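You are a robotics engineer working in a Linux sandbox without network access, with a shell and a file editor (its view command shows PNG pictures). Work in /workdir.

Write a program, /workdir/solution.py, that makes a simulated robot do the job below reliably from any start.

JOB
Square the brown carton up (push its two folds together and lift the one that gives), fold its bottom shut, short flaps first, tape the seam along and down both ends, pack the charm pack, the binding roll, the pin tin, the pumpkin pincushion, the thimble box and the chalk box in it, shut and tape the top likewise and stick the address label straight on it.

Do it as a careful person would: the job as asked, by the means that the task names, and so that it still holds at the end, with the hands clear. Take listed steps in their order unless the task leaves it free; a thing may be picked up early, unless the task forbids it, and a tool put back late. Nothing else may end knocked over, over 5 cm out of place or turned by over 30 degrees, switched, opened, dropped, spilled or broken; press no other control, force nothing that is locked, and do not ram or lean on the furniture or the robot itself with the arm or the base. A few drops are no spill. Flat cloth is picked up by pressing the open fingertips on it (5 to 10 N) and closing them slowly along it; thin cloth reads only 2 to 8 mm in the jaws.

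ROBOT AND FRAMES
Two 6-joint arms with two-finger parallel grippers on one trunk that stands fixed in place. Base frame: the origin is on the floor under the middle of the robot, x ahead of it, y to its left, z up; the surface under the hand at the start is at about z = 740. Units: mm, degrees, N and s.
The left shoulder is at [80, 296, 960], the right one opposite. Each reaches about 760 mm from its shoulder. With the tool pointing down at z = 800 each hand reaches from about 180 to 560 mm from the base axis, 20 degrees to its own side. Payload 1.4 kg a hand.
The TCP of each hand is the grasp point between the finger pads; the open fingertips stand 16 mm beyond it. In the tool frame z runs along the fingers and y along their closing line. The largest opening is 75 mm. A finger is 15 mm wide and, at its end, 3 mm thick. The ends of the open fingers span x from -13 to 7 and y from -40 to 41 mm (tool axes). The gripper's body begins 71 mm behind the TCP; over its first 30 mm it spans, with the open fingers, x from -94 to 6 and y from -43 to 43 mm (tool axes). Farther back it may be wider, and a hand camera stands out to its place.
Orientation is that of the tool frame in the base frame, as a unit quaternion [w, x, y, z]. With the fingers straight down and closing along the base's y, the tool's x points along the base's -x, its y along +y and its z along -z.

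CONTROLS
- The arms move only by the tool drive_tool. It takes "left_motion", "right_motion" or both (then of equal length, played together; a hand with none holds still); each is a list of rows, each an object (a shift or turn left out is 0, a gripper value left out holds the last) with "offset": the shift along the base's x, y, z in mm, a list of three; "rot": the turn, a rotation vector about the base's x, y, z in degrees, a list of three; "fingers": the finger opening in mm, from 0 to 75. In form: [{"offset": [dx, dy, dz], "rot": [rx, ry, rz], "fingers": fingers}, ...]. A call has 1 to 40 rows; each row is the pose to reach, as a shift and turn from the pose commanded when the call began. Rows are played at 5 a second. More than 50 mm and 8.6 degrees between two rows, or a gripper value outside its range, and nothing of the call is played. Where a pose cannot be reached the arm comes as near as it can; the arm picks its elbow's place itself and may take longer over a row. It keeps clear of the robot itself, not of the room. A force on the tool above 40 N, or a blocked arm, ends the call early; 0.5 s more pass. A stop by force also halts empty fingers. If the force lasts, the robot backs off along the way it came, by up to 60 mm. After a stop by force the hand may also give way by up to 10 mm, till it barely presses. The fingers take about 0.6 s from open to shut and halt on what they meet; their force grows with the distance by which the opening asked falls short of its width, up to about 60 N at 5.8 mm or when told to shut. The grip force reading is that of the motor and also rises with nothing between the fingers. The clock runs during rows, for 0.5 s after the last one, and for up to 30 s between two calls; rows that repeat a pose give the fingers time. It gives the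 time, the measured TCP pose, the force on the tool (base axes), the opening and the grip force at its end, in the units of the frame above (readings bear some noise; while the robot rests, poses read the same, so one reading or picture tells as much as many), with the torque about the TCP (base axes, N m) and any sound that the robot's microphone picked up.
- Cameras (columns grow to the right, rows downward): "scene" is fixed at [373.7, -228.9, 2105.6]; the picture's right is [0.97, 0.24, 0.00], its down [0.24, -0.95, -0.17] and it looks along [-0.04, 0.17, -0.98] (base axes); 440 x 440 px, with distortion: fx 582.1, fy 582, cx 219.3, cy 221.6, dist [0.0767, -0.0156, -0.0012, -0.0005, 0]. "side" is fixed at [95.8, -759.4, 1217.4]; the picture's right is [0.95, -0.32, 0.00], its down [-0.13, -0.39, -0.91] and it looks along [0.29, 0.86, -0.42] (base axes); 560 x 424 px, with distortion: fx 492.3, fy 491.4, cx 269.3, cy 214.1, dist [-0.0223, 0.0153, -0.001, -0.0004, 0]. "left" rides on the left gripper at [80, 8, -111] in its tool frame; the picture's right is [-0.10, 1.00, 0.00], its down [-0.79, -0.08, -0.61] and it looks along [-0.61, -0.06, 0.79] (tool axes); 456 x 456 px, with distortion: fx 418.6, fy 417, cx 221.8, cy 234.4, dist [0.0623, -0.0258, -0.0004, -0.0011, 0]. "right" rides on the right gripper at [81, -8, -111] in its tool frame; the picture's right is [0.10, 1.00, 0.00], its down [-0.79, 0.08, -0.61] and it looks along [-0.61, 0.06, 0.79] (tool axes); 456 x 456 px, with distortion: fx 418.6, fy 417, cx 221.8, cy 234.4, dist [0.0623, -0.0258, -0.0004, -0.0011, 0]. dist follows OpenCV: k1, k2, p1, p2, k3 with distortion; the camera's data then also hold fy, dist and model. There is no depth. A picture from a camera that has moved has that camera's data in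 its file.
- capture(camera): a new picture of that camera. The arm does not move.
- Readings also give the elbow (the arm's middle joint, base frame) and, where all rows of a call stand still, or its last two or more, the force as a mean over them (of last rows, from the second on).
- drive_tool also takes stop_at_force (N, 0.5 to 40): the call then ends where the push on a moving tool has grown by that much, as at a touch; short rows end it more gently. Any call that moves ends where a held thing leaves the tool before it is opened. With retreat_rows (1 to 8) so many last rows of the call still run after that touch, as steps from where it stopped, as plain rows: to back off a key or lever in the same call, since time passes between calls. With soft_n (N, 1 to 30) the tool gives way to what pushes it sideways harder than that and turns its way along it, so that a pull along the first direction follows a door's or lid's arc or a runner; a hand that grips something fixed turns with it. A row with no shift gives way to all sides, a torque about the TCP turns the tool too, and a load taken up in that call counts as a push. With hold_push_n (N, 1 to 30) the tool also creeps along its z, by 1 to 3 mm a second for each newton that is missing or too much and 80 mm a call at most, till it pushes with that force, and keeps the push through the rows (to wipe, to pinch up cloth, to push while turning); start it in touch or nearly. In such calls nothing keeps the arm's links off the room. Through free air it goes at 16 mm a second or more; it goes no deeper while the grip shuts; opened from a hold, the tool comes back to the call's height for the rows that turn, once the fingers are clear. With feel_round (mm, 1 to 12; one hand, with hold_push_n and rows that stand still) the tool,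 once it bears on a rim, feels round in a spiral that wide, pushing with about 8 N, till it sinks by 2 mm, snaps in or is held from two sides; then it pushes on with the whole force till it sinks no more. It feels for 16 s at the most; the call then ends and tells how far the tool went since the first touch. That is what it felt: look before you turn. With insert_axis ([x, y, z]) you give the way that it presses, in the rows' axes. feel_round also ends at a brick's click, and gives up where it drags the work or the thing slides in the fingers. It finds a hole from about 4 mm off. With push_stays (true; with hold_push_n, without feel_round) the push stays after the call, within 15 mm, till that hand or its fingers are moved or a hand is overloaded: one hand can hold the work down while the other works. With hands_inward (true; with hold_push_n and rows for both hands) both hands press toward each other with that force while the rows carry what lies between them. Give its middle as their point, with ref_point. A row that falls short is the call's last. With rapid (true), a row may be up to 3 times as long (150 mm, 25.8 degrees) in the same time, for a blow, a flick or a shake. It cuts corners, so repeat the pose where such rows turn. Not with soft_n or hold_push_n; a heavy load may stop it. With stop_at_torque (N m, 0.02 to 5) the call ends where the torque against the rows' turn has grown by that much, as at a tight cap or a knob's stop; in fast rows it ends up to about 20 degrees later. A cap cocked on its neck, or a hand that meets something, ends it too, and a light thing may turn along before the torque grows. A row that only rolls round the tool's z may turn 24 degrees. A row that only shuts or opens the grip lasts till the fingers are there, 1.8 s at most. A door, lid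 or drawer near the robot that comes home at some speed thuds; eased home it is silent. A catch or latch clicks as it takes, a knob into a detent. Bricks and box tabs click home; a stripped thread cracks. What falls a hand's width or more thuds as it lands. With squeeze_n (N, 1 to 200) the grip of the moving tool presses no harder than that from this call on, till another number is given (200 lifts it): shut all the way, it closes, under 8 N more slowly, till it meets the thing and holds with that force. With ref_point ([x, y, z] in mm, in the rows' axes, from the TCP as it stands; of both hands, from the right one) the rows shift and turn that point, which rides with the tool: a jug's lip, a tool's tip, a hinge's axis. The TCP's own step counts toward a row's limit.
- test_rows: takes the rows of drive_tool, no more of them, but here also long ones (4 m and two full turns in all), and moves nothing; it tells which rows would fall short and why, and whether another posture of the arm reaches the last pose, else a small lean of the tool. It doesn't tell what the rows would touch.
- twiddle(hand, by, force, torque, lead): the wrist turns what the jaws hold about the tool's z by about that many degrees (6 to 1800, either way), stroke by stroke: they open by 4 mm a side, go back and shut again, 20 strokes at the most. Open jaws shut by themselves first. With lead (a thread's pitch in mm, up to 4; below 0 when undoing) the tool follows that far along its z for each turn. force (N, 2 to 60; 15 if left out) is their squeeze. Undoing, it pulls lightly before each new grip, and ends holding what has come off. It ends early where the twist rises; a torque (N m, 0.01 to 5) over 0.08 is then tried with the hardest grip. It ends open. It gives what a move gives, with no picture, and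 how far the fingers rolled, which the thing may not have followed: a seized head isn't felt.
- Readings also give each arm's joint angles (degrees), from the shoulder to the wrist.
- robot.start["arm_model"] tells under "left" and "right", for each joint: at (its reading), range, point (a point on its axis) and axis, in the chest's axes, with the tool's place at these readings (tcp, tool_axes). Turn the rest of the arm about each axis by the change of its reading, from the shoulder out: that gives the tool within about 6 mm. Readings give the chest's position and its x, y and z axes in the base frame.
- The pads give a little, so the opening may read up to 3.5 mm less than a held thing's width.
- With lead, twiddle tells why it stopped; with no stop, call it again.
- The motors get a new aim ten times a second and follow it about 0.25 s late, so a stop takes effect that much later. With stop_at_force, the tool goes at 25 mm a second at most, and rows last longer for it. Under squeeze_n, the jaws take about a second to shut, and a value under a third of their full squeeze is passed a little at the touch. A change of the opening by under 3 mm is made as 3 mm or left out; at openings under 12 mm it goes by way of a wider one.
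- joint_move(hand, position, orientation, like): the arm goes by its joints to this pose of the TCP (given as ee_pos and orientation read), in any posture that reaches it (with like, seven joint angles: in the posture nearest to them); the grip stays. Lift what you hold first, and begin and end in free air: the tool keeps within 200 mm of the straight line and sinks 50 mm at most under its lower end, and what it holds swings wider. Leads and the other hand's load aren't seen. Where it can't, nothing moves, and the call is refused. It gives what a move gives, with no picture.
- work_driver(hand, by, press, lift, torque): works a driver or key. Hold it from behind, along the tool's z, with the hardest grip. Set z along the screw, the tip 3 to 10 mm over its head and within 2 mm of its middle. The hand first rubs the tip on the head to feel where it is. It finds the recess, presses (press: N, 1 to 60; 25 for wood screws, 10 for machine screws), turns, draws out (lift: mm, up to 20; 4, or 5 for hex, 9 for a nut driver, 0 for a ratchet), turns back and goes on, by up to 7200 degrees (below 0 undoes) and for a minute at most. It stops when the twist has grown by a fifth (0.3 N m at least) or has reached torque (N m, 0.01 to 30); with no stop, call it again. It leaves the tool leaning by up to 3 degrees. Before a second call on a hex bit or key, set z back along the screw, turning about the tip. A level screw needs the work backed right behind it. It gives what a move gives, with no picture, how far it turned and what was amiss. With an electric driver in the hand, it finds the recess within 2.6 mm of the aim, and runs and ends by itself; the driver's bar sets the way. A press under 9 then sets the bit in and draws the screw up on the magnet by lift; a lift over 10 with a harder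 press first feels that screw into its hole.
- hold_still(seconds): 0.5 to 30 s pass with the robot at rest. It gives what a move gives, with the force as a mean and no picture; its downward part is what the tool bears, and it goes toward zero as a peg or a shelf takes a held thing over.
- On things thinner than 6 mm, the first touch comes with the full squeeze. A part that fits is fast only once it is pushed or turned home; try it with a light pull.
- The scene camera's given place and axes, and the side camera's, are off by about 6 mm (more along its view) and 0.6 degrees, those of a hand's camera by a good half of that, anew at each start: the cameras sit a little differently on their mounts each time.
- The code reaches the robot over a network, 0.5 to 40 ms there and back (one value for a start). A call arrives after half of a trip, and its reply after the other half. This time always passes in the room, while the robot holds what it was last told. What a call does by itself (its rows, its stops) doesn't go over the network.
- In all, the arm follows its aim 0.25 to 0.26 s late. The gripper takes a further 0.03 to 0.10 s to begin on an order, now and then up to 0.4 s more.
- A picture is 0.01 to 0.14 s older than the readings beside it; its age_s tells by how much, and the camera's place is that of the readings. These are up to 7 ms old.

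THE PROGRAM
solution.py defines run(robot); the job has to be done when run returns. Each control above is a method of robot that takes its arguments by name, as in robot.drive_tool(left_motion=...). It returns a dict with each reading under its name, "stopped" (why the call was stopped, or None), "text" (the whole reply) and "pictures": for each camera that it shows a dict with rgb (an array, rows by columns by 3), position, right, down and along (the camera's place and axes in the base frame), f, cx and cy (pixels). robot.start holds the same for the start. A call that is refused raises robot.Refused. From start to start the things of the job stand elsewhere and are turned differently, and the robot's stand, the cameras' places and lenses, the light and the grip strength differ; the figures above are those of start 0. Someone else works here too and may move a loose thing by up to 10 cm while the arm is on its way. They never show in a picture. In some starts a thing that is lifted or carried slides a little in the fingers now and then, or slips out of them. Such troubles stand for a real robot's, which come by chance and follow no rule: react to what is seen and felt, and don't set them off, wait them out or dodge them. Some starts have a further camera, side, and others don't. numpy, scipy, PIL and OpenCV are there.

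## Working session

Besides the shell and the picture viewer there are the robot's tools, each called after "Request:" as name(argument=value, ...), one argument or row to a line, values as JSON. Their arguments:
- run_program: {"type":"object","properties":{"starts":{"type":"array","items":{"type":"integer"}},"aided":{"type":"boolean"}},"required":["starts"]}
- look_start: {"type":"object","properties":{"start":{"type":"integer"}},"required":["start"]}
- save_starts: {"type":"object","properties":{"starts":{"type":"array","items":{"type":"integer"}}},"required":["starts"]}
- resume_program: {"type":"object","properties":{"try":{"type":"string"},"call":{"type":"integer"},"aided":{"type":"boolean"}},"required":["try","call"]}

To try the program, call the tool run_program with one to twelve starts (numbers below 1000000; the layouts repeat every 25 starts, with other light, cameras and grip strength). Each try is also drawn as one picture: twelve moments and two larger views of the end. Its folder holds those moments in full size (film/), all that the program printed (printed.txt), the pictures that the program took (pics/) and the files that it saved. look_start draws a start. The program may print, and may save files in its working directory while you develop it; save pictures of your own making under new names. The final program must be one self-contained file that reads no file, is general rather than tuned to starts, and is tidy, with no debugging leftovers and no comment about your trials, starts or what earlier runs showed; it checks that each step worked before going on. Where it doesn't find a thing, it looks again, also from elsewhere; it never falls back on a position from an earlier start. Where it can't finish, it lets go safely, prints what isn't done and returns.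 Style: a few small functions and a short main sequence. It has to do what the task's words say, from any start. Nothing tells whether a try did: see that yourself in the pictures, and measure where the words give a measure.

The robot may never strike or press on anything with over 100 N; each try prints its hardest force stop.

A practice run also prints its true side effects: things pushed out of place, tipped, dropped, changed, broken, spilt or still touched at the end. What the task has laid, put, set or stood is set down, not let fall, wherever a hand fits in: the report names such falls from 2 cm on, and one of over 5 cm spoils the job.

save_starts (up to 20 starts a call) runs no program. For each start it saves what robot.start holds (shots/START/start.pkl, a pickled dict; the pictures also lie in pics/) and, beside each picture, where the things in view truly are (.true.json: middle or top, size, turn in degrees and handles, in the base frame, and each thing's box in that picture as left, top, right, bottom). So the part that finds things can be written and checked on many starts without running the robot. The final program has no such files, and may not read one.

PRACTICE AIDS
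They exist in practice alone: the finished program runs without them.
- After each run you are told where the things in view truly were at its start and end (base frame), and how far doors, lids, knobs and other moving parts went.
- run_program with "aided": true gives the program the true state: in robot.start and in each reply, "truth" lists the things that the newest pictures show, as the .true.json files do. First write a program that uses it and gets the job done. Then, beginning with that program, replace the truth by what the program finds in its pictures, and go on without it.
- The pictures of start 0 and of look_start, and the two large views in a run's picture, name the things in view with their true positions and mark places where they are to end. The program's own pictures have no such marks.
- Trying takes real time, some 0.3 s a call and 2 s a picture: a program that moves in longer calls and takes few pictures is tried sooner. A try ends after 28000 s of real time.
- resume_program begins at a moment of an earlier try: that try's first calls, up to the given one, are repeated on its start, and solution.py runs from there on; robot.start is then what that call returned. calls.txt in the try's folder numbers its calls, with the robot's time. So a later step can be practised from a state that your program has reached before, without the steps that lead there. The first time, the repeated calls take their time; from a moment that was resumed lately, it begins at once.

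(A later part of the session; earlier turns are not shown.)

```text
truly, parts that move: brown carton left bottom flap turns from 90 (shut) to 0 (open) degrees: 0 at the start, -0.3 to 135.4 on the way, 89.7 at the end; brown carton left wall turns from 90 (shut) to 0 (open) degrees: 2 at the start, 2 to 101.2 on the way, 89.6 at the end; brown carton front bottom flap turns from 90 (shut) to 0 (open) degrees: 0 at the start, -1.4 to 90.3 on the way, 90 at the end; brown carton left top flap turns from 90 (shut) to 0 (open) degrees: 0 at the start, -0.1 to 122.2 on the way, 89.9 at the end; brown carton front top flap turns from 90 (shut) to 0 (open) degrees: 0 at the start, -1.2 to 90.3 on the way, 90.2 at the end; brown carton back wall turns from 90 (shut) to 0 (open) degrees: 178 at the start, 45 to 178 on the way, 90.4 at the end; brown carton back bottom flap turns from 90 (shut) to 0 (open) degrees: 0 at the start, -0.6 to 90.3 on the way, 90 at the end; brown carton right bottom flap turns from 90 (shut) to 0 (open) degrees: -0 at the start, -0 to 133.6 on the way, 89.7 at the end
The job is done.

start 243: the program ran to its end; ended at 1893 s after 806 calls; force stops 0; side effects: none; picture: runs/113_start243/film.png
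truly, at the start (base frame, mm): brown carton middle [317.0, -196.0, 742.0], turned -86.0 degrees; charm pack middle [260.0, -40.0, 752.0], turned -27.0 degrees; brown carton inside top [272.0, -199.0, 813.0], turned -86.0 degrees; binding roll middle [306.0, 85.0, 759.0], turned 108.0 degrees; pin tin middle [343.0, -21.0, 750.0], turned -87.0 degrees; pumpkin pincushion middle [374.0, 173.0, 756.0], turned 48.0 degrees; thimble box middle [416.0, -17.0, 756.0], turned -31.0 degrees; chalk box middle [537.0, -34.0, 750.0], turned 61.0 degrees; address label middle [592.0, 107.0, 815.0], turned -105.0 degrees; brown carton left top flap middle [397.0, -161.0, 748.0], turned to 0.0 degrees (shut 90.0, open 0.0); brown carton left wall middle [315.0, -166.0, 748.0], turned to 2.0 degrees (shut 90.0, open 0.0); brown carton front top flap middle [403.0, -191.0, 742.0], turned to 0.0 degrees (shut 90.0, open 0.0); brown carton back top flap middle [412.0, -330.0, 751.0], turned to 0.0 degrees (shut 90.0, open 0.0); brown carton back wall middle [326.0, -336.0, 751.0], turned to 178.0 degrees (shut 90.0, open 0.0); brown carton left bottom flap middle [233.0, -172.0, 748.0], turned to 0.0 degrees (shut 90.0, open 0.0); brown carton front bottom flap middle [231.0, -202.0, 742.0], turned to 0.0 degrees (shut 90.0, open 0.0)
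truly, at the end (base frame, mm): brown carton middle [509.0, -139.0, 792.0], turned -53.0 degrees; charm pack middle [409.0, -128.0, 759.0], turned 128.0 degrees; brown carton inside top [452.0, -183.0, 748.0], turned -53.0 degrees; binding roll middle [424.0, -209.0, 762.0], turned -175.0 degrees; pin tin middle [421.0, -210.0, 792.0], turned -68.0 degrees; pumpkin pincushion middle [419.0, -131.0, 788.0], turned 14.0 degrees; thimble box middle [502.0, -223.0, 763.0], turned -51.0 degrees; chalk box middle [502.0, -226.0, 789.0], turned 129.0 degrees; address label middle [424.0, -206.0, 845.0], turned -144.0 degrees; red tape gun middle [441.0, -545.0, 769.0], turned 13.0 degrees; brown carton back wall middle [396.0, -228.0, 792.0], turned to 90.8 degrees (shut 90.0, open 0.0); brown carton back top flap middle [424.0, -206.0, 843.0], turned to 90.2 degrees (shut 90.0, open 0.0); swift arm middle [418.0, -693.0, 748.0], turned 0.0 degrees; brown carton right top flap middle [492.0, -236.0, 839.0], turned to 89.9 degrees (shut 90.0, open 0.0); brown carton right wall middle [514.0, -265.0, 792.0], turned to 89.2 degrees (shut 90.0, open 0.0); swift arm middle [418.0, -755.0, 748.0], turned 0.0 degrees
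truly, parts that move: brown carton left top flap turns from 90 (shut) to 0 (open) degrees: 0 at the start, -0.2 to 122 on the way, 89.9 at the end; brown carton left wall turns from 90 (shut) to 0 (open) degrees: 2 at the start, 2 to 102.4 on the way, 89.2 at the end; brown carton front top flap turns from 90 (shut) to 0 (open) degrees: 0 at the start, -0.5 to 90.3 on the way, 90.2 at the end; brown carton back top flap turns from 90 (shut) to 0 (open) degrees: 0 at the start, -0.9 to 90.4 on the way, 90.2 at the end; brown carton back wall turns from 90 (shut) to 0 (open) degrees: 178 at the start, 45 to 178 on the way, 90.8 at the end; brown carton left bottom flap turns from 90 (shut) to 0 (open) degrees: 0 at the start, -0.4 to 135.1 on the way, 89.7 at the end; brown carton front bottom flap turns from 90 (shut) to 0 (open) degrees: 0 at the start, -1.3 to 90.4 on the way, 90 at the end; brown carton right bottom flap turns from 90 (shut) to 0 (open) degrees: -0 at the start, -0 to 136.5 on the way, 89.7 at the end
The job is done.

start 245: the program ran to its end; ended at 1919 s after 846 calls; force stops 0; side effects: none; picture: runs/113_start245/film.png
truly, at the start (base frame, mm): brown carton middle [398.0, -75.0, 742.0], turned -90.0 degrees; charm pack middle [275.0, 146.0, 752.0], turned 34.0 degrees; brown carton inside top [353.0, -75.0, 813.0], turned -90.0 degrees; binding roll middle [262.0, 243.0, 759.0], turned 66.0 degrees; pin tin middle [462.0, 104.0, 750.0], turned -123.0 degrees; pumpkin pincushion middle [428.0, 255.0, 756.0], turned 57.0 degrees; thimble box middle [598.0, 255.0, 756.0], turned -144.0 degrees; chalk box middle [512.0, 217.0, 750.0], turned 5.0 degrees; address label middle [581.0, 155.0, 815.0], turned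 -90.0 degrees; brown carton left bottom flap middle [316.0, -45.0, 748.0], turned to 0.0 degrees (shut 90.0, open 0.0); brown carton front bottom flap middle [312.0, -75.0, 742.0], turned to 0.0 degrees (shut 90.0, open 0.0); brown carton left wall middle [398.0, -45.0, 748.0], turned to 2.0 degrees (shut 90.0, open 0.0); brown carton back bottom flap middle [312.0, -215.0, 751.0], turned to 0.0 degrees (shut 90.0, open 0.0); brown carton back wall middle [398.0, -215.0, 751.0], turned to 178.0 degrees (shut 90.0, open 0.0); brown carton left top flap middle [480.0, -45.0, 748.0], turned to 0.0 degrees (shut 90.0, open 0.0); brown carton front top flap middle [484.0, -75.0, 742.0], turned to 0.0 degrees (shut 90.0, open 0.0)
truly, at the end (base frame, mm): brown carton middle [503.0, -156.0, 792.0], turned -55.0 degrees; charm pack middle [404.0, -144.0, 759.0], turned -145.0 degrees; brown carton inside top [444.0, -197.0, 748.0], turned -55.0 degrees; binding roll middle [408.0, -218.0, 762.0], turned 147.0 degrees; pin tin middle [414.0, -219.0, 792.0], turned -107.0 degrees; pumpkin pincushion middle [410.0, -136.0, 788.0], turned 42.0 degrees; thimble box middle [490.0, -238.0, 763.0], turned 127.0 degrees; chalk box middle [489.0, -238.0, 789.0], turned -53.0 degrees; address label middle [418.0, -218.0, 845.0], turned -144.0 degrees; red tape gun middle [432.0, -416.0, 769.0], turned 10.0 degrees; swift arm middle [418.0, -593.0, 748.0], turned 0.0 degrees; brown carton back wall middle [386.0, -238.0, 792.0], turned to 90.2 degrees (shut 90.0, open 0.0); brown carton back top flap middle [415.0, -218.0, 843.0], turned to 90.2 degrees (shut 90.0, open 0.0); swift arm middle [418.0, -655.0, 748.0], turned 0.0 degrees; brown carton right top flap middle [482.0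, -251.0, 839.0], turned to 89.9 degrees (shut 90.0, open 0.0); upper swift foot middle [418.0, -720.0, 750.0], turned 0.0 degrees
truly, parts that move: brown carton left bottom flap turns from 90 (shut) to 0 (open) degrees: 0 at the start, -0.9 to 129.1 on the way, 89.7 at the end; brown carton front bottom flap turns from 90 (shut) to 0 (open) degrees: 0 at the start, -2.2 to 90.4 on the way, 90 at the end; brown carton left wall turns from 90 (shut) to 0 (open) degrees: 2 at the start, 2 to 102.9 on the way, 89.8 at the end; brown carton back bottom flap turns from 90 (shut) to 0 (open) degrees: 0 at the start, -0.1 to 90.3 on the way, 90 at the end; brown carton back wall turns from 90 (shut) to 0 (open) degrees: 178 at the start, 45 to 178 on the way, 90.2 at the end; brown carton left top flap turns from 90 (shut) to 0 (open) degrees: 0 at the start, -1.3 to 125.3 on the way, 89.9 at the end; brown carton front top flap turns from 90 (shut) to 0 (open) degrees: 0 at the start, -1.3 to 90.3 on the way, 90.2 at the end; brown carton back top flap turns from 90 (shut) to 0 (open) degrees: 0 at the start, -1.1 to 90.4 on the way, 90.2 at the end
The job is done.

start 246: the program ran to its end; ended at 1907 s after 842 calls; force stops 0; side effects: none; picture: runs/113_start246/film.png
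truly, at the start (base frame, mm): brown carton middle [451.0, -205.0, 742.0], turned -107.0 degrees; charm pack middle [295.0, -52.0, 752.0], turned 54.0 degrees; brown carton inside top [409.0, -192.0, 813.0], turned -107.0 degrees; binding roll middle [289.0, 79.0, 759.0], turned 39.0 degrees; pin tin middle [317.0, 171.0, 750.0], turned 160.0 degrees; pumpkin pincushion middle [405.0, 79.0, 756.0], turned -69.0 degrees; thimble box middle [513.0, 86.0, 756.0], turned -19.0 degrees; chalk box middle [588.0, -73.0, 750.0], turned -34.0 degrees; address label middle [624.0, 86.0, 815.0], turned -115.0 degrees; brown carton back bottom flap middle [328.0, -313.0, 751.0], turned to 0.0 degrees (shut 90.0, open 0.0); brown carton front bottom flap middle [369.0, -180.0, 742.0], turned to 0.0 degrees (shut 90.0, open 0.0); brown carton left bottom flap middle [381.0, -152.0, 748.0], turned to 0.0 degrees (shut 90.0, open 0.0); brown carton right bottom flap middle [323.0, -343.0, 744.0], turned to -0.0 degrees (shut 90.0, open 0.0); brown carton back wall middle [410.0, -339.0, 751.0], turned to 178.0 degrees (shut 90.0, open 0.0); brown carton left wall middle [460.0, -176.0, 748.0], turned to 2.0 degrees (shut 90.0, open 0.0); brown carton back top flap middle [493.0, -364.0, 751.0], turned to 0.0 degrees (shut 90.0, open 0.0)
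truly, at the end (base frame, mm): brown carton middle [491.0, -144.0, 792.0], turned -59.0 degrees; charm pack middle [398.0, -124.0, 759.0], turned -59.0 degrees; brown carton inside top [429.0, -180.0, 748.0], turned -59.0 degrees; binding roll middle [398.0, -203.0, 762.0], turned 111.0 degrees; pin tin middle [398.0, -203.0, 792.0], turned -130.0 degrees; pumpkin pincushion middle [405.0, -126.0, 788.0], turned 71.0 degrees; thimble box middle [474.0, -227.0, 763.0], turned 30.0 degrees; chalk box middle [473.0, -223.0, 789.0], turned -59.0 degrees; address label middle [395.0, -204.0, 845.0], turned -150.0 degrees; red tape gun middle [456.0, -535.0, 769.0], turned -3.0 degrees; brown carton back wall middle [367.0, -217.0, 792.0], turned to 90.2 degrees (shut 90.0, open 0.0); brown carton back top flap middle [398.0, -199.0, 843.0], turned to 90.3 degrees (shut 90.0, open 0.0); brown carton right top flap middle [463.0, -238.0, 839.0], turned to 89.9 degrees (shut 90.0, open 0.0); swift arm middle [418.0, -693.0, 748.0], turned 0.0 degrees; brown carton back bottom flap middle [398.0, -199.0, 742.0], turned to 90.0 degrees (shut 90.0, open 0.0); brown carton right bottom flap middle [463.0, -238.0, 745.0], turned to 89.7 degrees (shut 90.0, open 0.0)
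truly, parts that move: brown carton back bottom flap turns from 90 (shut) to 0 (open) degrees: 0 at the start, -0.3 to 90.3 on the way, 90 at the end; brown carton front bottom flap turns from 90 (shut) to 0 (open) degrees: 0 at the start, -1.5 to 90.4 on the way, 90 at the end; brown carton left bottom flap turns from 90 (shut) to 0 (open) degrees: 0 at the start, -0.1 to 134.4 on the way, 89.7 at the end; brown carton right bottom flap turns from 90 (shut) to 0 (open) degrees: -0 at the start, -0.1 to 136.1 on the way, 89.7 at the end; brown carton back wall turns from 90 (shut) to 0 (open) degrees: 178 at the start, 45 to 178 on the way, 90.2 at the end; brown carton left wall turns from 90 (shut) to 0 (open) degrees: 2 at the start, 2 to 103.3 on the way, 89.8 at the end; brown carton back top flap turns from 90 (shut) to 0 (open) degrees: 0 at the start, -0.6 to 90.4 on the way, 90.3 at the end; brown carton left top flap turns from 90 (shut) to 0 (open) degrees: 0 at the start, 0 to 121.1 on the way, 89.9 at the end
The job is done.

start 247: the program ran to its end; ended at 1997 s after 863 calls; force stops 0; side effects: none; picture: runs/113_start247/film.png
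truly, at the start (base frame, mm): brown carton middle [488.0, -194.0, 742.0], turned -89.0 degrees; charm pack middle [462.0, 22.0, 752.0], turned 50.0 degrees; brown carton inside top [444.0, -195.0, 813.0], turned -89.0 degrees; binding roll middle [443.0, 138.0, 759.0], turned -135.0 degrees; pin tin middle [714.0, 164.0, 750.0], turned -120.0 degrees; pumpkin pincushion middle [543.0, 193.0, 756.0], turned 29.0 degrees; thimble box middle [670.0, -79.0, 756.0], turned 127.0 degrees; chalk box middle [591.0, 14.0, 750.0], turned 86.0 degrees; address label middle [655.0, 51.0, 815.0], turned -91.0 degrees; brown carton left bottom flap middle [405.0, -165.0, 748.0], turned to 0.0 degrees (shut 90.0, open 0.0); brown carton front bottom flap middle [402.0, -196.0, 742.0], turned to 0.0 degrees (shut 90.0, open 0.0); brown carton back bottom flap middle [405.0, -335.0, 751.0], turned to 0.0 degrees (shut 90.0, open 0.0); brown carton right bottom flap middle [409.0, -365.0, 744.0], turned to -0.0 degrees (shut 90.0, open 0.0); brown carton left wall middle [487.0, -164.0, 748.0], turned to 2.0 degrees (shut 90.0, open 0.0); brown carton back wall middle [491.0, -334.0, 751.0], turned to 178.0 degrees (shut 90.0, open 0.0); brown carton right wall middle [492.0, -364.0, 744.0], turned to 2.0 degrees (shut 90.0, open 0.0)
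truly, at the end (base frame, mm): brown carton middle [517.0, -135.0, 792.0], turned -53.0 degrees; charm pack middle [417.0, -128.0, 759.0], turned -144.0 degrees; brown carton inside top [460.0, -178.0, 748.0], turned -53.0 degrees; binding roll middle [427.0, -204.0, 762.0], turned 119.0 degrees; pumpkin pincushion middle [422.0, -122.0, 788.0], turned -165.0 degrees; thimble box middle [503.0, -216.0, 763.0], turned -42.0 degrees; chalk box middle [505.0, -222.0, 789.0], turned -54.0 degrees; address label middle [433.0, -200.0, 845.0], turned -144.0 degrees; brown carton back wall middle [403.0, -223.0, 792.0], turned to 90.7 degrees (shut 90.0, open 0.0); brown carton back top flap middle [431.0, -202.0, 843.0], turned to 90.2 degrees (shut 90.0, open 0.0); brown carton right top flap middle [499.0, -232.0, 839.0], turned to 89.9 degrees (shut 90.0, open 0.0); brown carton right wall middle [521.0, -261.0, 792.0], turned to 89.3 degrees (shut 90.0, open 0.0); brown carton back bottom flap middle [432.0, -201.0, 742.0], turned to 90.0 degrees (shut 90.0, open 0.0); brown carton left top flap middle [420.0, -126.0, 839.0], turned to 89.9 degrees (shut 90.0, open 0.0); red tape gun middle [571.0, -566.0, 769.0], turned 6.0 degrees; brown carton front top flap middle [488.0, -157.0, 843.0], turned to 90.0 degrees (shut 90.0, open 0.0)
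truly, parts that move: brown carton left bottom flap turns from 90 (shut) to 0 (open) degrees: 0 at the start, -0.4 to 134 on the way, 89.7 at the end; brown carton front bottom flap turns from 90 (shut) to 0 (open) degrees: 0 at the start, -1.5 to 90.4 on the way, 90 at the end; brown carton back bottom flap turns from 90 (shut) to 0 (open) degrees: 0 at the start, -1.7 to 90.1 on the way, 90 at the end; brown carton right bottom flap turns from 90 (shut) to 0 (open) degrees: -0 at the start, -0 to 135.1 on the way, 89.7 at the end; brown carton left wall turns from 90 (shut) to 0 (open) degrees: 2 at the start, 2 to 103.8 on the way, 89.3 at the end; brown carton back wall turns from 90 (shut) to 0 (open) degrees: 178 at the start, 45 to 178 on the way, 90.7 at the end; brown carton right wall turns from 90 (shut) to 0 (open) degrees: 2 at the start, 2 to 135 on the way, 89.3 at the end; brown carton left top flap turns from 90 (shut) to 0 (open) degrees: 0 at the start, -0.6 to 124.2 on the way, 89.9 at the end
The job is done.

start 248: the program ran to its end; ended at 2091 s after 942 calls; force stops 0; side effects: none; picture: runs/113_start248/film.png
truly, at the start (base frame, mm): brown carton middle [427.0, -111.0, 742.0], turned -86.0 degrees; charm pack middle [390.0, 44.0, 752.0], turned 77.0 degrees; brown carton inside top [383.0, -115.0, 813.0], turned -86.0 degrees; binding roll middle [288.0, 202.0, 759.0], turned 51.0 degrees; pin tin middle [397.0, 133.0, 750.0], turned 104.0 degrees; pumpkin pincushion middle [510.0, 176.0, 756.0], turned -98.0 degrees; thimble box middle [507.0, 258.0, 756.0], turned 38.0 degrees; chalk box middle [244.0, -28.0, 750.0], turned -90.0 degrees; address label middle [586.0, 187.0, 815.0], turned -89.0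 degrees; brown carton left bottom flap middle [343.0, -88.0, 748.0], turned to 0.0 degrees (shut 90.0, open 0.0); brown carton front bottom flap middle [341.0, -118.0, 742.0], turned to 0.0 degrees (shut 90.0, open 0.0); brown carton left wall middle [425.0, -81.0, 748.0], turned to 2.0 degrees (shut 90.0, open 0.0); brown carton back bottom flap middle [352.0, -257.0, 751.0], turned to 0.0 degrees (shut 90.0, open 0.0); brown carton right bottom flap middle [358.0, -287.0, 744.0], turned to -0.0 degrees (shut 90.0, open 0.0); brown carton back wall middle [438.0, -251.0, 751.0], turned to 178.0 degrees (shut 90.0, open 0.0); brown carton right wall middle [440.0, -281.0, 744.0], turned to 2.0 degrees (shut 90.0, open 0.0)
truly, at the end (base frame, mm): brown carton middle [508.0, -153.0, 792.0], turned -54.0 degrees; charm pack middle [409.0, -140.0, 759.0], turned -143.0 degrees; brown carton inside top [450.0, -195.0, 748.0], turned -54.0 degrees; binding roll middle [419.0, -220.0, 762.0], turned 126.0 degrees; pin tin middle [416.0, -218.0, 792.0], turned -179.0 degrees; pumpkin pincushion middle [417.0, -139.0, 788.0], turned -40.0 degrees; thimble box middle [498.0, -237.0, 763.0], turned 126.0 degrees; chalk box middle [497.0, -237.0, 789.0], turned 127.0 degrees; address label middle [420.0, -216.0, 845.0], turned -145.0 degrees; red tape gun middle [410.0, -435.0, 769.0], turned 9.0 degrees; swift arm middle [418.0, -593.0, 748.0], turned 0.0 degrees; brown carton back wall middle [392.0, -237.0, 792.0], turned to 90.2 degrees (shut 90.0, open 0.0); swift arm middle [418.0, -655.0, 748.0], turned 0.0 degrees; brown carton back top flap middle [420.0, -216.0, 843.0], turned to 90.2 degrees (shut 90.0, open 0.0); brown carton right top flap middle [488.0, -249.0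, 839.0], turned to 89.9 degrees (shut 90.0, open 0.0); upper swift foot middle [418.0, -720.0, 750.0], turned 0.0 degrees
truly, parts that move: brown carton left bottom flap turns from 90 (shut) to 0 (open) degrees: 0 at the start, -0.8 to 126.6 on the way, 89.7 at the end; brown carton front bottom flap turns from 90 (shut) to 0 (open) degrees: 0 at the start, -1.5 to 90.3 on the way, 90 at the end; brown carton left wall turns from 90 (shut) to 0 (open) degrees: 2 at the start, 2 to 103.5 on the way, 89.8 at the end; brown carton back bottom flap turns from 90 (shut) to 0 (open) degrees: 0 at the start, -4.1 to 90.3 on the way, 90 at the end; brown carton right bottom flap turns from 90 (shut) to 0 (open) degrees: -0 at the start, -0 to 130.3 on the way, 89.7 at the end; brown carton back wall turns from 90 (shut) to 0 (open) degrees: 178 at the start, 45 to 178 on the way, 90.2 at the end; brown carton right wall turns from 90 (shut) to 0 (open) degrees: 2 at the start, 2 to 135 on the way, 89.8 at the end; brown carton back top flap turns from 90 (shut) to 0 (open) degrees: 0 at the start, -0.5 to 90.3 on the way, 90.2 at the end
The job is done.

start 249: the program ran to its end; ended at 1326 s after 936 calls; force stops 0; side effects: none; picture: runs/113_start249/film.png
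truly, at the start (base frame, mm): brown carton middle [375.0, -35.0, 742.0], turned -70.0 degrees; charm pack middle [530.0, 193.0, 752.0], turned 83.0 degrees; brown carton inside top [333.0, -50.0, 813.0], turned -70.0 degrees; binding roll middle [445.0, 200.0, 759.0], turned 106.0 degrees; pin tin middle [361.0, 306.0, 750.0], turned 142.0 degrees; pumpkin pincushion middle [363.0, 141.0, 756.0], turned -92.0 degrees; thimble box middle [610.0, 60.0, 756.0], turned -49.0 degrees; chalk box middle [599.0, 281.0, 750.0], turned -105.0 degrees; address label middle [681.0, 193.0, 815.0], turned -86.0 degrees; brown carton front bottom flap middle [294.0, -64.0, 742.0], turned to 0.0 degrees (shut 90.0, open 0.0); brown carton left bottom flap middle [287.0, -35.0, 748.0], turned to 0.0 degrees (shut 90.0, open 0.0); brown carton left wall middle [365.0, -6.0, 748.0], turned to 2.0 degrees (shut 90.0, open 0.0); brown carton back bottom flap middle [342.0, -196.0, 751.0], turned to 0.0 degrees (shut 90.0, open 0.0); brown carton back wall middle [423.0, -166.0, 751.0], turned to 178.0 degrees (shut 90.0, open 0.0); brown carton right bottom flap middle [356.0, -223.0, 744.0], turned to -0.0 degrees (shut 90.0, open 0.0); brown carton right wall middle [434.0, -194.0, 744.0], turned to 2.0 degrees (shut 90.0, open 0.0)
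truly, at the end (base frame, mm): brown carton middle [387.0, -107.0, 742.0], turned -89.0 degrees; charm pack middle [530.0, 193.0, 752.0], turned 83.0 degrees; brown carton inside top [343.0, -107.0, 813.0], turned -89.0 degrees; binding roll middle [445.0, 200.0, 759.0], turned 106.0 degrees; pin tin middle [361.0, 306.0, 750.0], turned 142.0 degrees; pumpkin pincushion middle [363.0, 141.0, 756.0], turned -92.0 degrees; thimble box middle [610.0, 60.0, 756.0], turned -49.0 degrees; chalk box middle [599.0, 281.0, 750.0], turned -105.0 degrees; address label middle [681.0, 193.0, 815.0], turned -86.0 degrees; brown carton right bottom flap middle [306.0, -207.0, 814.0], turned to 0.0 degrees (shut 90.0, open 0.0); swift arm middle [468.0, -543.0, 748.0], turned 0.0 degrees; red tape gun middle [477.0, -470.0, 769.0], turned 11.0 degrees; brown carton right wall middle [388.0, -206.0, 814.0], turned to 92.0 degrees (shut 90.0, open 0.0); swift arm middle [468.0, -605.0, 748.0], turned 0.0 degrees; upper swift foot middle [468.0, -670.0, 750.0], turned 0.0 degrees; brown carton back bottom flap middle [301.0, -103.0, 885.0], turned to 0.0 degrees (shut 90.0, open 0.0)
truly, parts that move: brown carton front bottom flap turns from 90 (shut) to 0 (open) degrees: 0 at the start, 0 to 0.1 on the way, 0.1 at the end; brown carton left bottom flap turns from 90 (shut) to 0 (open) degrees: 0 at the start, 0 to 0.4 on the way, 0.4 at the end; brown carton left wall turns from 90 (shut) to 0 (open) degrees: 2 at the start, 2 to 103.8 on the way, 92 at the end; brown carton back bottom flap turns from 90 (shut) to 0 (open) degrees: 0 at the start, 0 to 0 on the way, 0 at the end; brown carton back wall turns from 90 (shut) to 0 (open) degrees: 178 at the start, 45 to 178 on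 the way, 88 at the end; brown carton right bottom flap turns from 90 (shut) to 0 (open) degrees: -0 at the start, -0 to -0 on the way, 0 at the end; brown carton right wall turns from 90 (shut) to 0 (open) degrees: 2 at the start, 2 to 135 on the way, 92 at the end; brown carton back top flap turns from 90 (shut) to 0 (open) degrees: 0 at the start, 0 to 0.1 on the way, 0.1 at the end
Trouble: the gun cannot be picked up
Trouble: the gun cannot be picked up
Trouble: the gun cannot be picked up
Trouble: the gun cannot be picked up
Trouble: the gun cannot be picked up
Trouble: the gun cannot be picked up
Trouble: the gun cannot be picked up
Trouble: the gun cannot be picked up
Trouble: the gun cannot be picked up
Trouble: the gun cannot be picked up
Not done: fold the bottom shut; tape the bottom; turn the carton over; pack the charm pack; pack the binding roll; pack the pin tin; pack the pumpkin pincushion; pack the thimble box; pack the chalk box; fold the top shut; tape the top; stick the label on; put the tape gun back

start 257: the program ran to its end; ended at 2196 s after 985 calls; force stops 0; side effects: none; picture: runs/113_start257/film.png
truly, at the start (base frame, mm): brown carton middle [327.0, -8.0, 742.0], turned -81.0 degrees; charm pack middle [208.0, 138.0, 752.0], turned 78.0 degrees; brown carton inside top [283.0, -15.0, 813.0], turned -81.0 degrees; binding roll middle [206.0, 237.0, 759.0], turned -145.0 degrees; pin tin middle [335.0, 238.0, 750.0], turned -161.0 degrees; pumpkin pincushion middle [417.0, 162.0, 756.0], turned 161.0 degrees; thimble box middle [280.0, 159.0, 756.0], turned 103.0 degrees; chalk box middle [426.0, 305.0, 750.0], turned -17.0 degrees; address label middle [564.0, 233.0, 815.0], turned -117.0 degrees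; brown carton left bottom flap middle [240.0, 9.0, 748.0], turned to 0.0 degrees (shut 90.0, open 0.0); brown carton left wall middle [322.0, 22.0, 748.0], turned to 2.0 degrees (shut 90.0, open 0.0); brown carton front bottom flap middle [241.0, -22.0, 742.0], turned to 0.0 degrees (shut 90.0, open 0.0); brown carton left top flap middle [403.0, 35.0, 748.0], turned to 0.0 degrees (shut 90.0, open 0.0); brown carton front top flap middle [412.0, 6.0, 742.0], turned to 0.0 degrees (shut 90.0, open 0.0); brown carton back bottom flap middle [264.0, -160.0, 751.0], turned to 0.0 degrees (shut 90.0, open 0.0); brown carton back wall middle [349.0, -146.0, 751.0], turned to 178.0 degrees (shut 90.0, open 0.0)
truly, at the end (base frame, mm): brown carton middle [492.0, -86.0, 792.0], turned -48.0 degrees; charm pack middle [400.0, -95.0, 759.0], turned -47.0 degrees; brown carton inside top [439.0, -134.0, 748.0], turned -48.0 degrees; binding roll middle [415.0, -164.0, 762.0], turned -132.0 degrees; pin tin middle [415.0, -161.0, 792.0], turned 16.0 degrees; pumpkin pincushion middle [397.0, -79.0, 788.0], turned -120.0 degrees; thimble box middle [490.0, -169.0, 763.0], turned 53.0 degrees; chalk box middle [484.0, -166.0, 789.0], turned -47.0 degrees; address label middle [413.0, -157.0, 845.0], turned -137.0 degrees; swift arm middle [368.0, -543.0, 748.0], turned 0.0 degrees; swift arm middle [368.0, -605.0, 748.0], turned 0.0 degrees; red tape gun middle [373.0, -364.0, 769.0], turned 15.0 degrees; upper swift foot middle [368.0, -670.0, 750.0], turned 0.0 degrees; brown carton back wall middle [386.0, -183.0, 792.0], turned to 90.2 degrees (shut 90.0, open 0.0); brown carton back top flap middle [413.0, -159.0, 843.0], turned to 90.2 degrees (shut 90.0, open 0.0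); brown carton right top flap middle [484.0, -183.0, 839.0], turned to 89.9 degrees (shut 90.0, open 0.0)
truly, parts that move: brown carton left bottom flap turns from 90 (shut) to 0 (open) degrees: 0 at the start, -0.2 to 132.5 on the way, 89.7 at the end; brown carton left wall turns from 90 (shut) to 0 (open) degrees: 2 at the start, 2 to 103.8 on the way, 89.8 at the end; brown carton front bottom flap turns from 90 (shut) to 0 (open) degrees: 0 at the start, -1.4 to 90.4 on the way, 90 at the end; brown carton left top flap turns from 90 (shut) to 0 (open) degrees: 0 at the start, 0 to 124.5 on the way, 89.9 at the end; brown carton front top flap turns from 90 (shut) to 0 (open) degrees: 0 at the start, -0.8 to 90.3 on the way, 90.2 at the end; brown carton back bottom flap turns from 90 (shut) to 0 (open) degrees: 0 at the start, -0.4 to 90.3 on the way, 90 at the end; brown carton back wall turns from 90 (shut) to 0 (open) degrees: 178 at the start, 45 to 178 on the way, 90.2 at the end; brown carton right bottom flap turns from 90 (shut) to 0 (open) degrees: -0 at the start, -0 to 128.3 on the way, 89.7 at the end
Trouble: a move ended early: stopped in row 5 (right hand): the held thing left the tool; the commanded pose is now the measured one
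Trouble: a move ended early: stopped in row 7 (right hand): the held thing left the tool; the commanded pose is now the measured one
The job is done.

start 258: the program ran to its end; ended at 2028 s after 897 calls; force stops 0; side effects: none; picture: runs/113_start258/film.png
truly, at the start (base frame, mm): brown carton middle [488.0, -111.0, 742.0], turned -79.0 degrees; charm pack middle [390.0, 57.0, 752.0], turned -170.0 degrees; brown carton inside top [444.0, -119.0, 813.0], turned -79.0 degrees; binding roll middle [592.0, 200.0, 759.0], turned 78.0 degrees; pin tin middle [421.0, 238.0, 750.0], turned -12.0 degrees; pumpkin pincushion middle [501.0, 230.0, 756.0], turned -84.0 degrees; thimble box middle [585.0, 126.0, 756.0], turned -6.0 degrees; chalk box middle [489.0, 64.0, 750.0], turned 40.0 degrees; address label middle [702.0, 149.0, 815.0], turned -62.0 degrees; brown carton left bottom flap middle [401.0, -96.0, 748.0], turned to 0.0 degrees (shut 90.0, open 0.0); brown carton front bottom flap middle [403.0, -127.0, 742.0], turned to 0.0 degrees (shut 90.0, open 0.0); brown carton left wall middle [482.0, -81.0, 748.0], turned to 2.0 degrees (shut 90.0, open 0.0); brown carton back bottom flap middle [429.0, -264.0, 751.0], turned to 0.0 degrees (shut 90.0, open 0.0); brown carton right bottom flap middle [438.0, -293.0, 744.0], turned to -0.0 degrees (shut 90.0, open 0.0); brown carton back wall middle [514.0, -248.0, 751.0], turned to 178.0 degrees (shut 90.0, open 0.0); brown carton left top flap middle [563.0, -66.0, 748.0], turned to 0.0 degrees (shut 90.0, open 0.0)
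truly, at the end (base frame, mm): brown carton middle [510.0, -153.0, 792.0], turned -56.0 degrees; charm pack middle [413.0, -141.0, 759.0], turned 35.0 degrees; brown carton inside top [451.0, -194.0, 748.0], turned -56.0 degrees; binding roll middle [421.0, -213.0, 762.0], turned 61.0 degrees; pin tin middle [422.0, -213.0, 792.0], turned 1.0 degrees; pumpkin pincushion middle [419.0, -135.0, 788.0], turned -161.0 degrees; thimble box middle [494.0, -233.0, 763.0], turned 34.0 degrees; chalk box middle [494.0, -232.0, 789.0], turned -56.0 degrees; address label middle [424.0, -217.0, 845.0], turned -146.0 degrees; brown carton back wall middle [391.0, -234.0, 792.0], turned to 90.2 degrees (shut 90.0, open 0.0); brown carton back top flap middle [421.0, -214.0, 843.0], turned to 90.3 degrees (shut 90.0, open 0.0); brown carton right top flap middle [488.0, -248.0, 839.0], turned to 89.9 degrees (shut 90.0, open 0.0); swift arm middle [518.0, -593.0, 748.0], turned 0.0 degrees; brown carton right wall middle [508.0, -278.0, 792.0], turned to 89.8 degrees (shut 90.0, open 0.0); red tape gun middle [546.0, -451.0, 769.0], turned -4.0 degrees; brown carton back bottom flap middle [421.0, -214.0, 742.0], turned to 90.0 degrees (shut 90.0, open 0.0)
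truly, parts that move: brown carton left bottom flap turns from 90 (shut) to 0 (open) degrees: 0 at the start, -0.4 to 135.8 on the way, 89.7 at the end; brown carton front bottom flap turns from 90 (shut) to 0 (open) degrees: 0 at the start, -1.4 to 90.4 on the way, 90 at the end; brown carton left wall turns from 90 (shut) to 0 (open) degrees: 2 at the start, 2 to 104.1 on the way, 89.8 at the end; brown carton back bottom flap turns from 90 (shut) to 0 (open) degrees: 0 at the start, -2.1 to 90.3 on the way, 90 at the end; brown carton right bottom flap turns from 90 (shut) to 0 (open) degrees: -0 at the start, -0 to 133.2 on the way, 89.7 at the end; brown carton back wall turns from 90 (shut) to 0 (open) degrees: 178 at the start, 45 to 178 on the way, 90.2 at the end; brown carton left top flap turns from 90 (shut) to 0 (open) degrees: 0 at the start, -0.4 to 123.2 on the way, 89.9 at the end; brown carton right wall turns from 90 (shut) to 0 (open) degrees: 2 at the start, 2 to 135 on the way, 89.8 at the end
The job is done.

start 269: the program ran to its end; ended at 2058 s after 885 calls; force stops 0; side effects: none; picture: runs/113_start269/film.png
truly, at the start (base frame, mm): brown carton middle [357.0, -50.0, 742.0], turned -94.0 degrees; charm pack middle [248.0, 114.0, 752.0], turned 161.0 degrees; brown carton inside top [312.0, -47.0, 813.0], turned -94.0 degrees; binding roll middle [259.0, 202.0, 759.0], turned 93.0 degrees; pin tin middle [339.0, 117.0, 750.0], turned -2.0 degrees; pumpkin pincushion middle [305.0, 291.0, 756.0], turned 30.0 degrees; thimble box middle [420.0, 145.0, 756.0], turned -44.0 degrees; chalk box middle [404.0, 274.0, 750.0], turned -149.0 degrees; address label middle [560.0, 246.0, 815.0], turned -97.0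 degrees; brown carton left bottom flap middle [276.0, -15.0, 748.0], turned to 0.0 degrees (shut 90.0, open 0.0); brown carton front bottom flap middle [271.0, -45.0, 742.0], turned to 0.0 degrees (shut 90.0, open 0.0); brown carton left wall middle [359.0, -20.0, 748.0], turned to 2.0 degrees (shut 90.0, open 0.0); brown carton back bottom flap middle [262.0, -184.0, 751.0], turned to 0.0 degrees (shut 90.0, open 0.0); brown carton back wall middle [348.0, -190.0, 751.0], turned to 178.0 degrees (shut 90.0, open 0.0); brown carton right bottom flap middle [264.0, -214.0, 744.0], turned to -0.0 degrees (shut 90.0, open 0.0); brown carton left top flap middle [441.0, -25.0, 748.0], turned to 0.0 degrees (shut 90.0, open 0.0)
truly, at the end (base frame, mm): brown carton middle [505.0, -115.0, 792.0], turned -58.0 degrees; charm pack middle [407.0, -99.0, 759.0], turned -147.0 degrees; brown carton inside top [444.0, -154.0, 748.0], turned -58.0 degrees; binding roll middle [416.0, -175.0, 762.0], turned 44.0 degrees; pin tin middle [417.0, -175.0, 792.0], turned 160.0 degrees; pumpkin pincushion middle [413.0, -98.0, 788.0], turned -130.0 degrees; thimble box middle [486.0, -198.0, 763.0], turned -57.0 degrees; chalk box middle [487.0, -199.0, 789.0], turned -58.0 degrees; address label middle [410.0, -173.0, 845.0], turned -149.0 degrees; swift arm middle [368.0, -543.0, 748.0], turned 0.0 degrees; swift arm middle [368.0, -605.0, 748.0], turned 0.0 degrees; red tape gun middle [385.0, -363.0, 769.0], turned 6.0 degrees; upper swift foot middle [368.0, -670.0, 750.0], turned 0.0 degrees; brown carton back wall middle [383.0, -193.0, 792.0], turned to 90.2 degrees (shut 90.0, open 0.0); brown carton back top flap middle [414.0, -173.0, 843.0], turned to 90.2 degrees (shut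 90.0, open 0.0); brown carton right top flap middle [480.0, -210.0, 839.0], turned to 89.9 degrees (shut 90.0, open 0.0)
truly, parts that move: brown carton left bottom flap turns from 90 (shut) to 0 (open) degrees: 0 at the start, -0.4 to 133.5 on the way, 89.7 at the end; brown carton front bottom flap turns from 90 (shut) to 0 (open) degrees: 0 at the start, -0.9 to 90.4 on the way, 90 at the end; brown carton left wall turns from 90 (shut) to 0 (open) degrees: 2 at the start, 2 to 102.7 on the way, 89.8 at the end; brown carton back bottom flap turns from 90 (shut) to 0 (open) degrees: 0 at the start, -3.6 to 90.1 on the way, 90 at the end; brown carton back wall turns from 90 (shut) to 0 (open) degrees: 178 at the start, 45 to 178 on the way, 90.2 at the end; brown carton right bottom flap turns from 90 (shut) to 0 (open) degrees: -0 at the start, -0 to 135.1 on the way, 89.7 at the end; brown carton left top flap turns from 90 (shut) to 0 (open) degrees: 0 at the start, -0.2 to 122.1 on the way, 89.9 at the end; brown carton right wall turns from 90 (shut) to 0 (open) degrees: 2 at the start, 2 to 135 on the way, 89.8 at the end
The job is done.
```

```bash
cd /workdir && ls runs | tail -30 && cmp solution.py final_c.py && wc -l solution.py src/*.py && cat runs/113_start249/printed.txt | head -30
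```

```text
109_start226
109_start227
109_start228
109_start229
110_start219
111_start230
111_start231
111_start232
111_start233
111_start234
111_start235
111_start236
111_start237
111_start238
111_start239
111_start244
111_start250
112_start208
113_start240
113_start241
113_start242
113_start243
113_start245
113_start246
113_start247
113_start248
113_start249
113_start257
113_start258
113_start269
  2197 solution.py
   351 src/base.py
   498 src/carton.py
    68 src/dev.py
    52 src/dev0.py
   400 src/goods.py
    84 src/main.py
   209 src/plan.py
   267 src/sight.py
   159 src/tape.py
   272 src/things.py
  4557 total
Trouble: the gun cannot be picked up
Trouble: the gun cannot be picked up
Trouble: the gun cannot be picked up
Trouble: the gun cannot be picked up
Trouble: the gun cannot be picked up
Trouble: the gun cannot be picked up
Trouble: the gun cannot be picked up
Trouble: the gun cannot be picked up
Trouble: the gun cannot be picked up
Trouble: the gun cannot be picked up
Not done: fold the bottom shut; tape the bottom; turn the carton over; pack the charm pack; pack the binding roll; pack the pin tin; pack the pumpkin pincushion; pack the thimble box; pack the chalk box; fold the top shut; tape the top; stick the label on; put the tape gun back
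```

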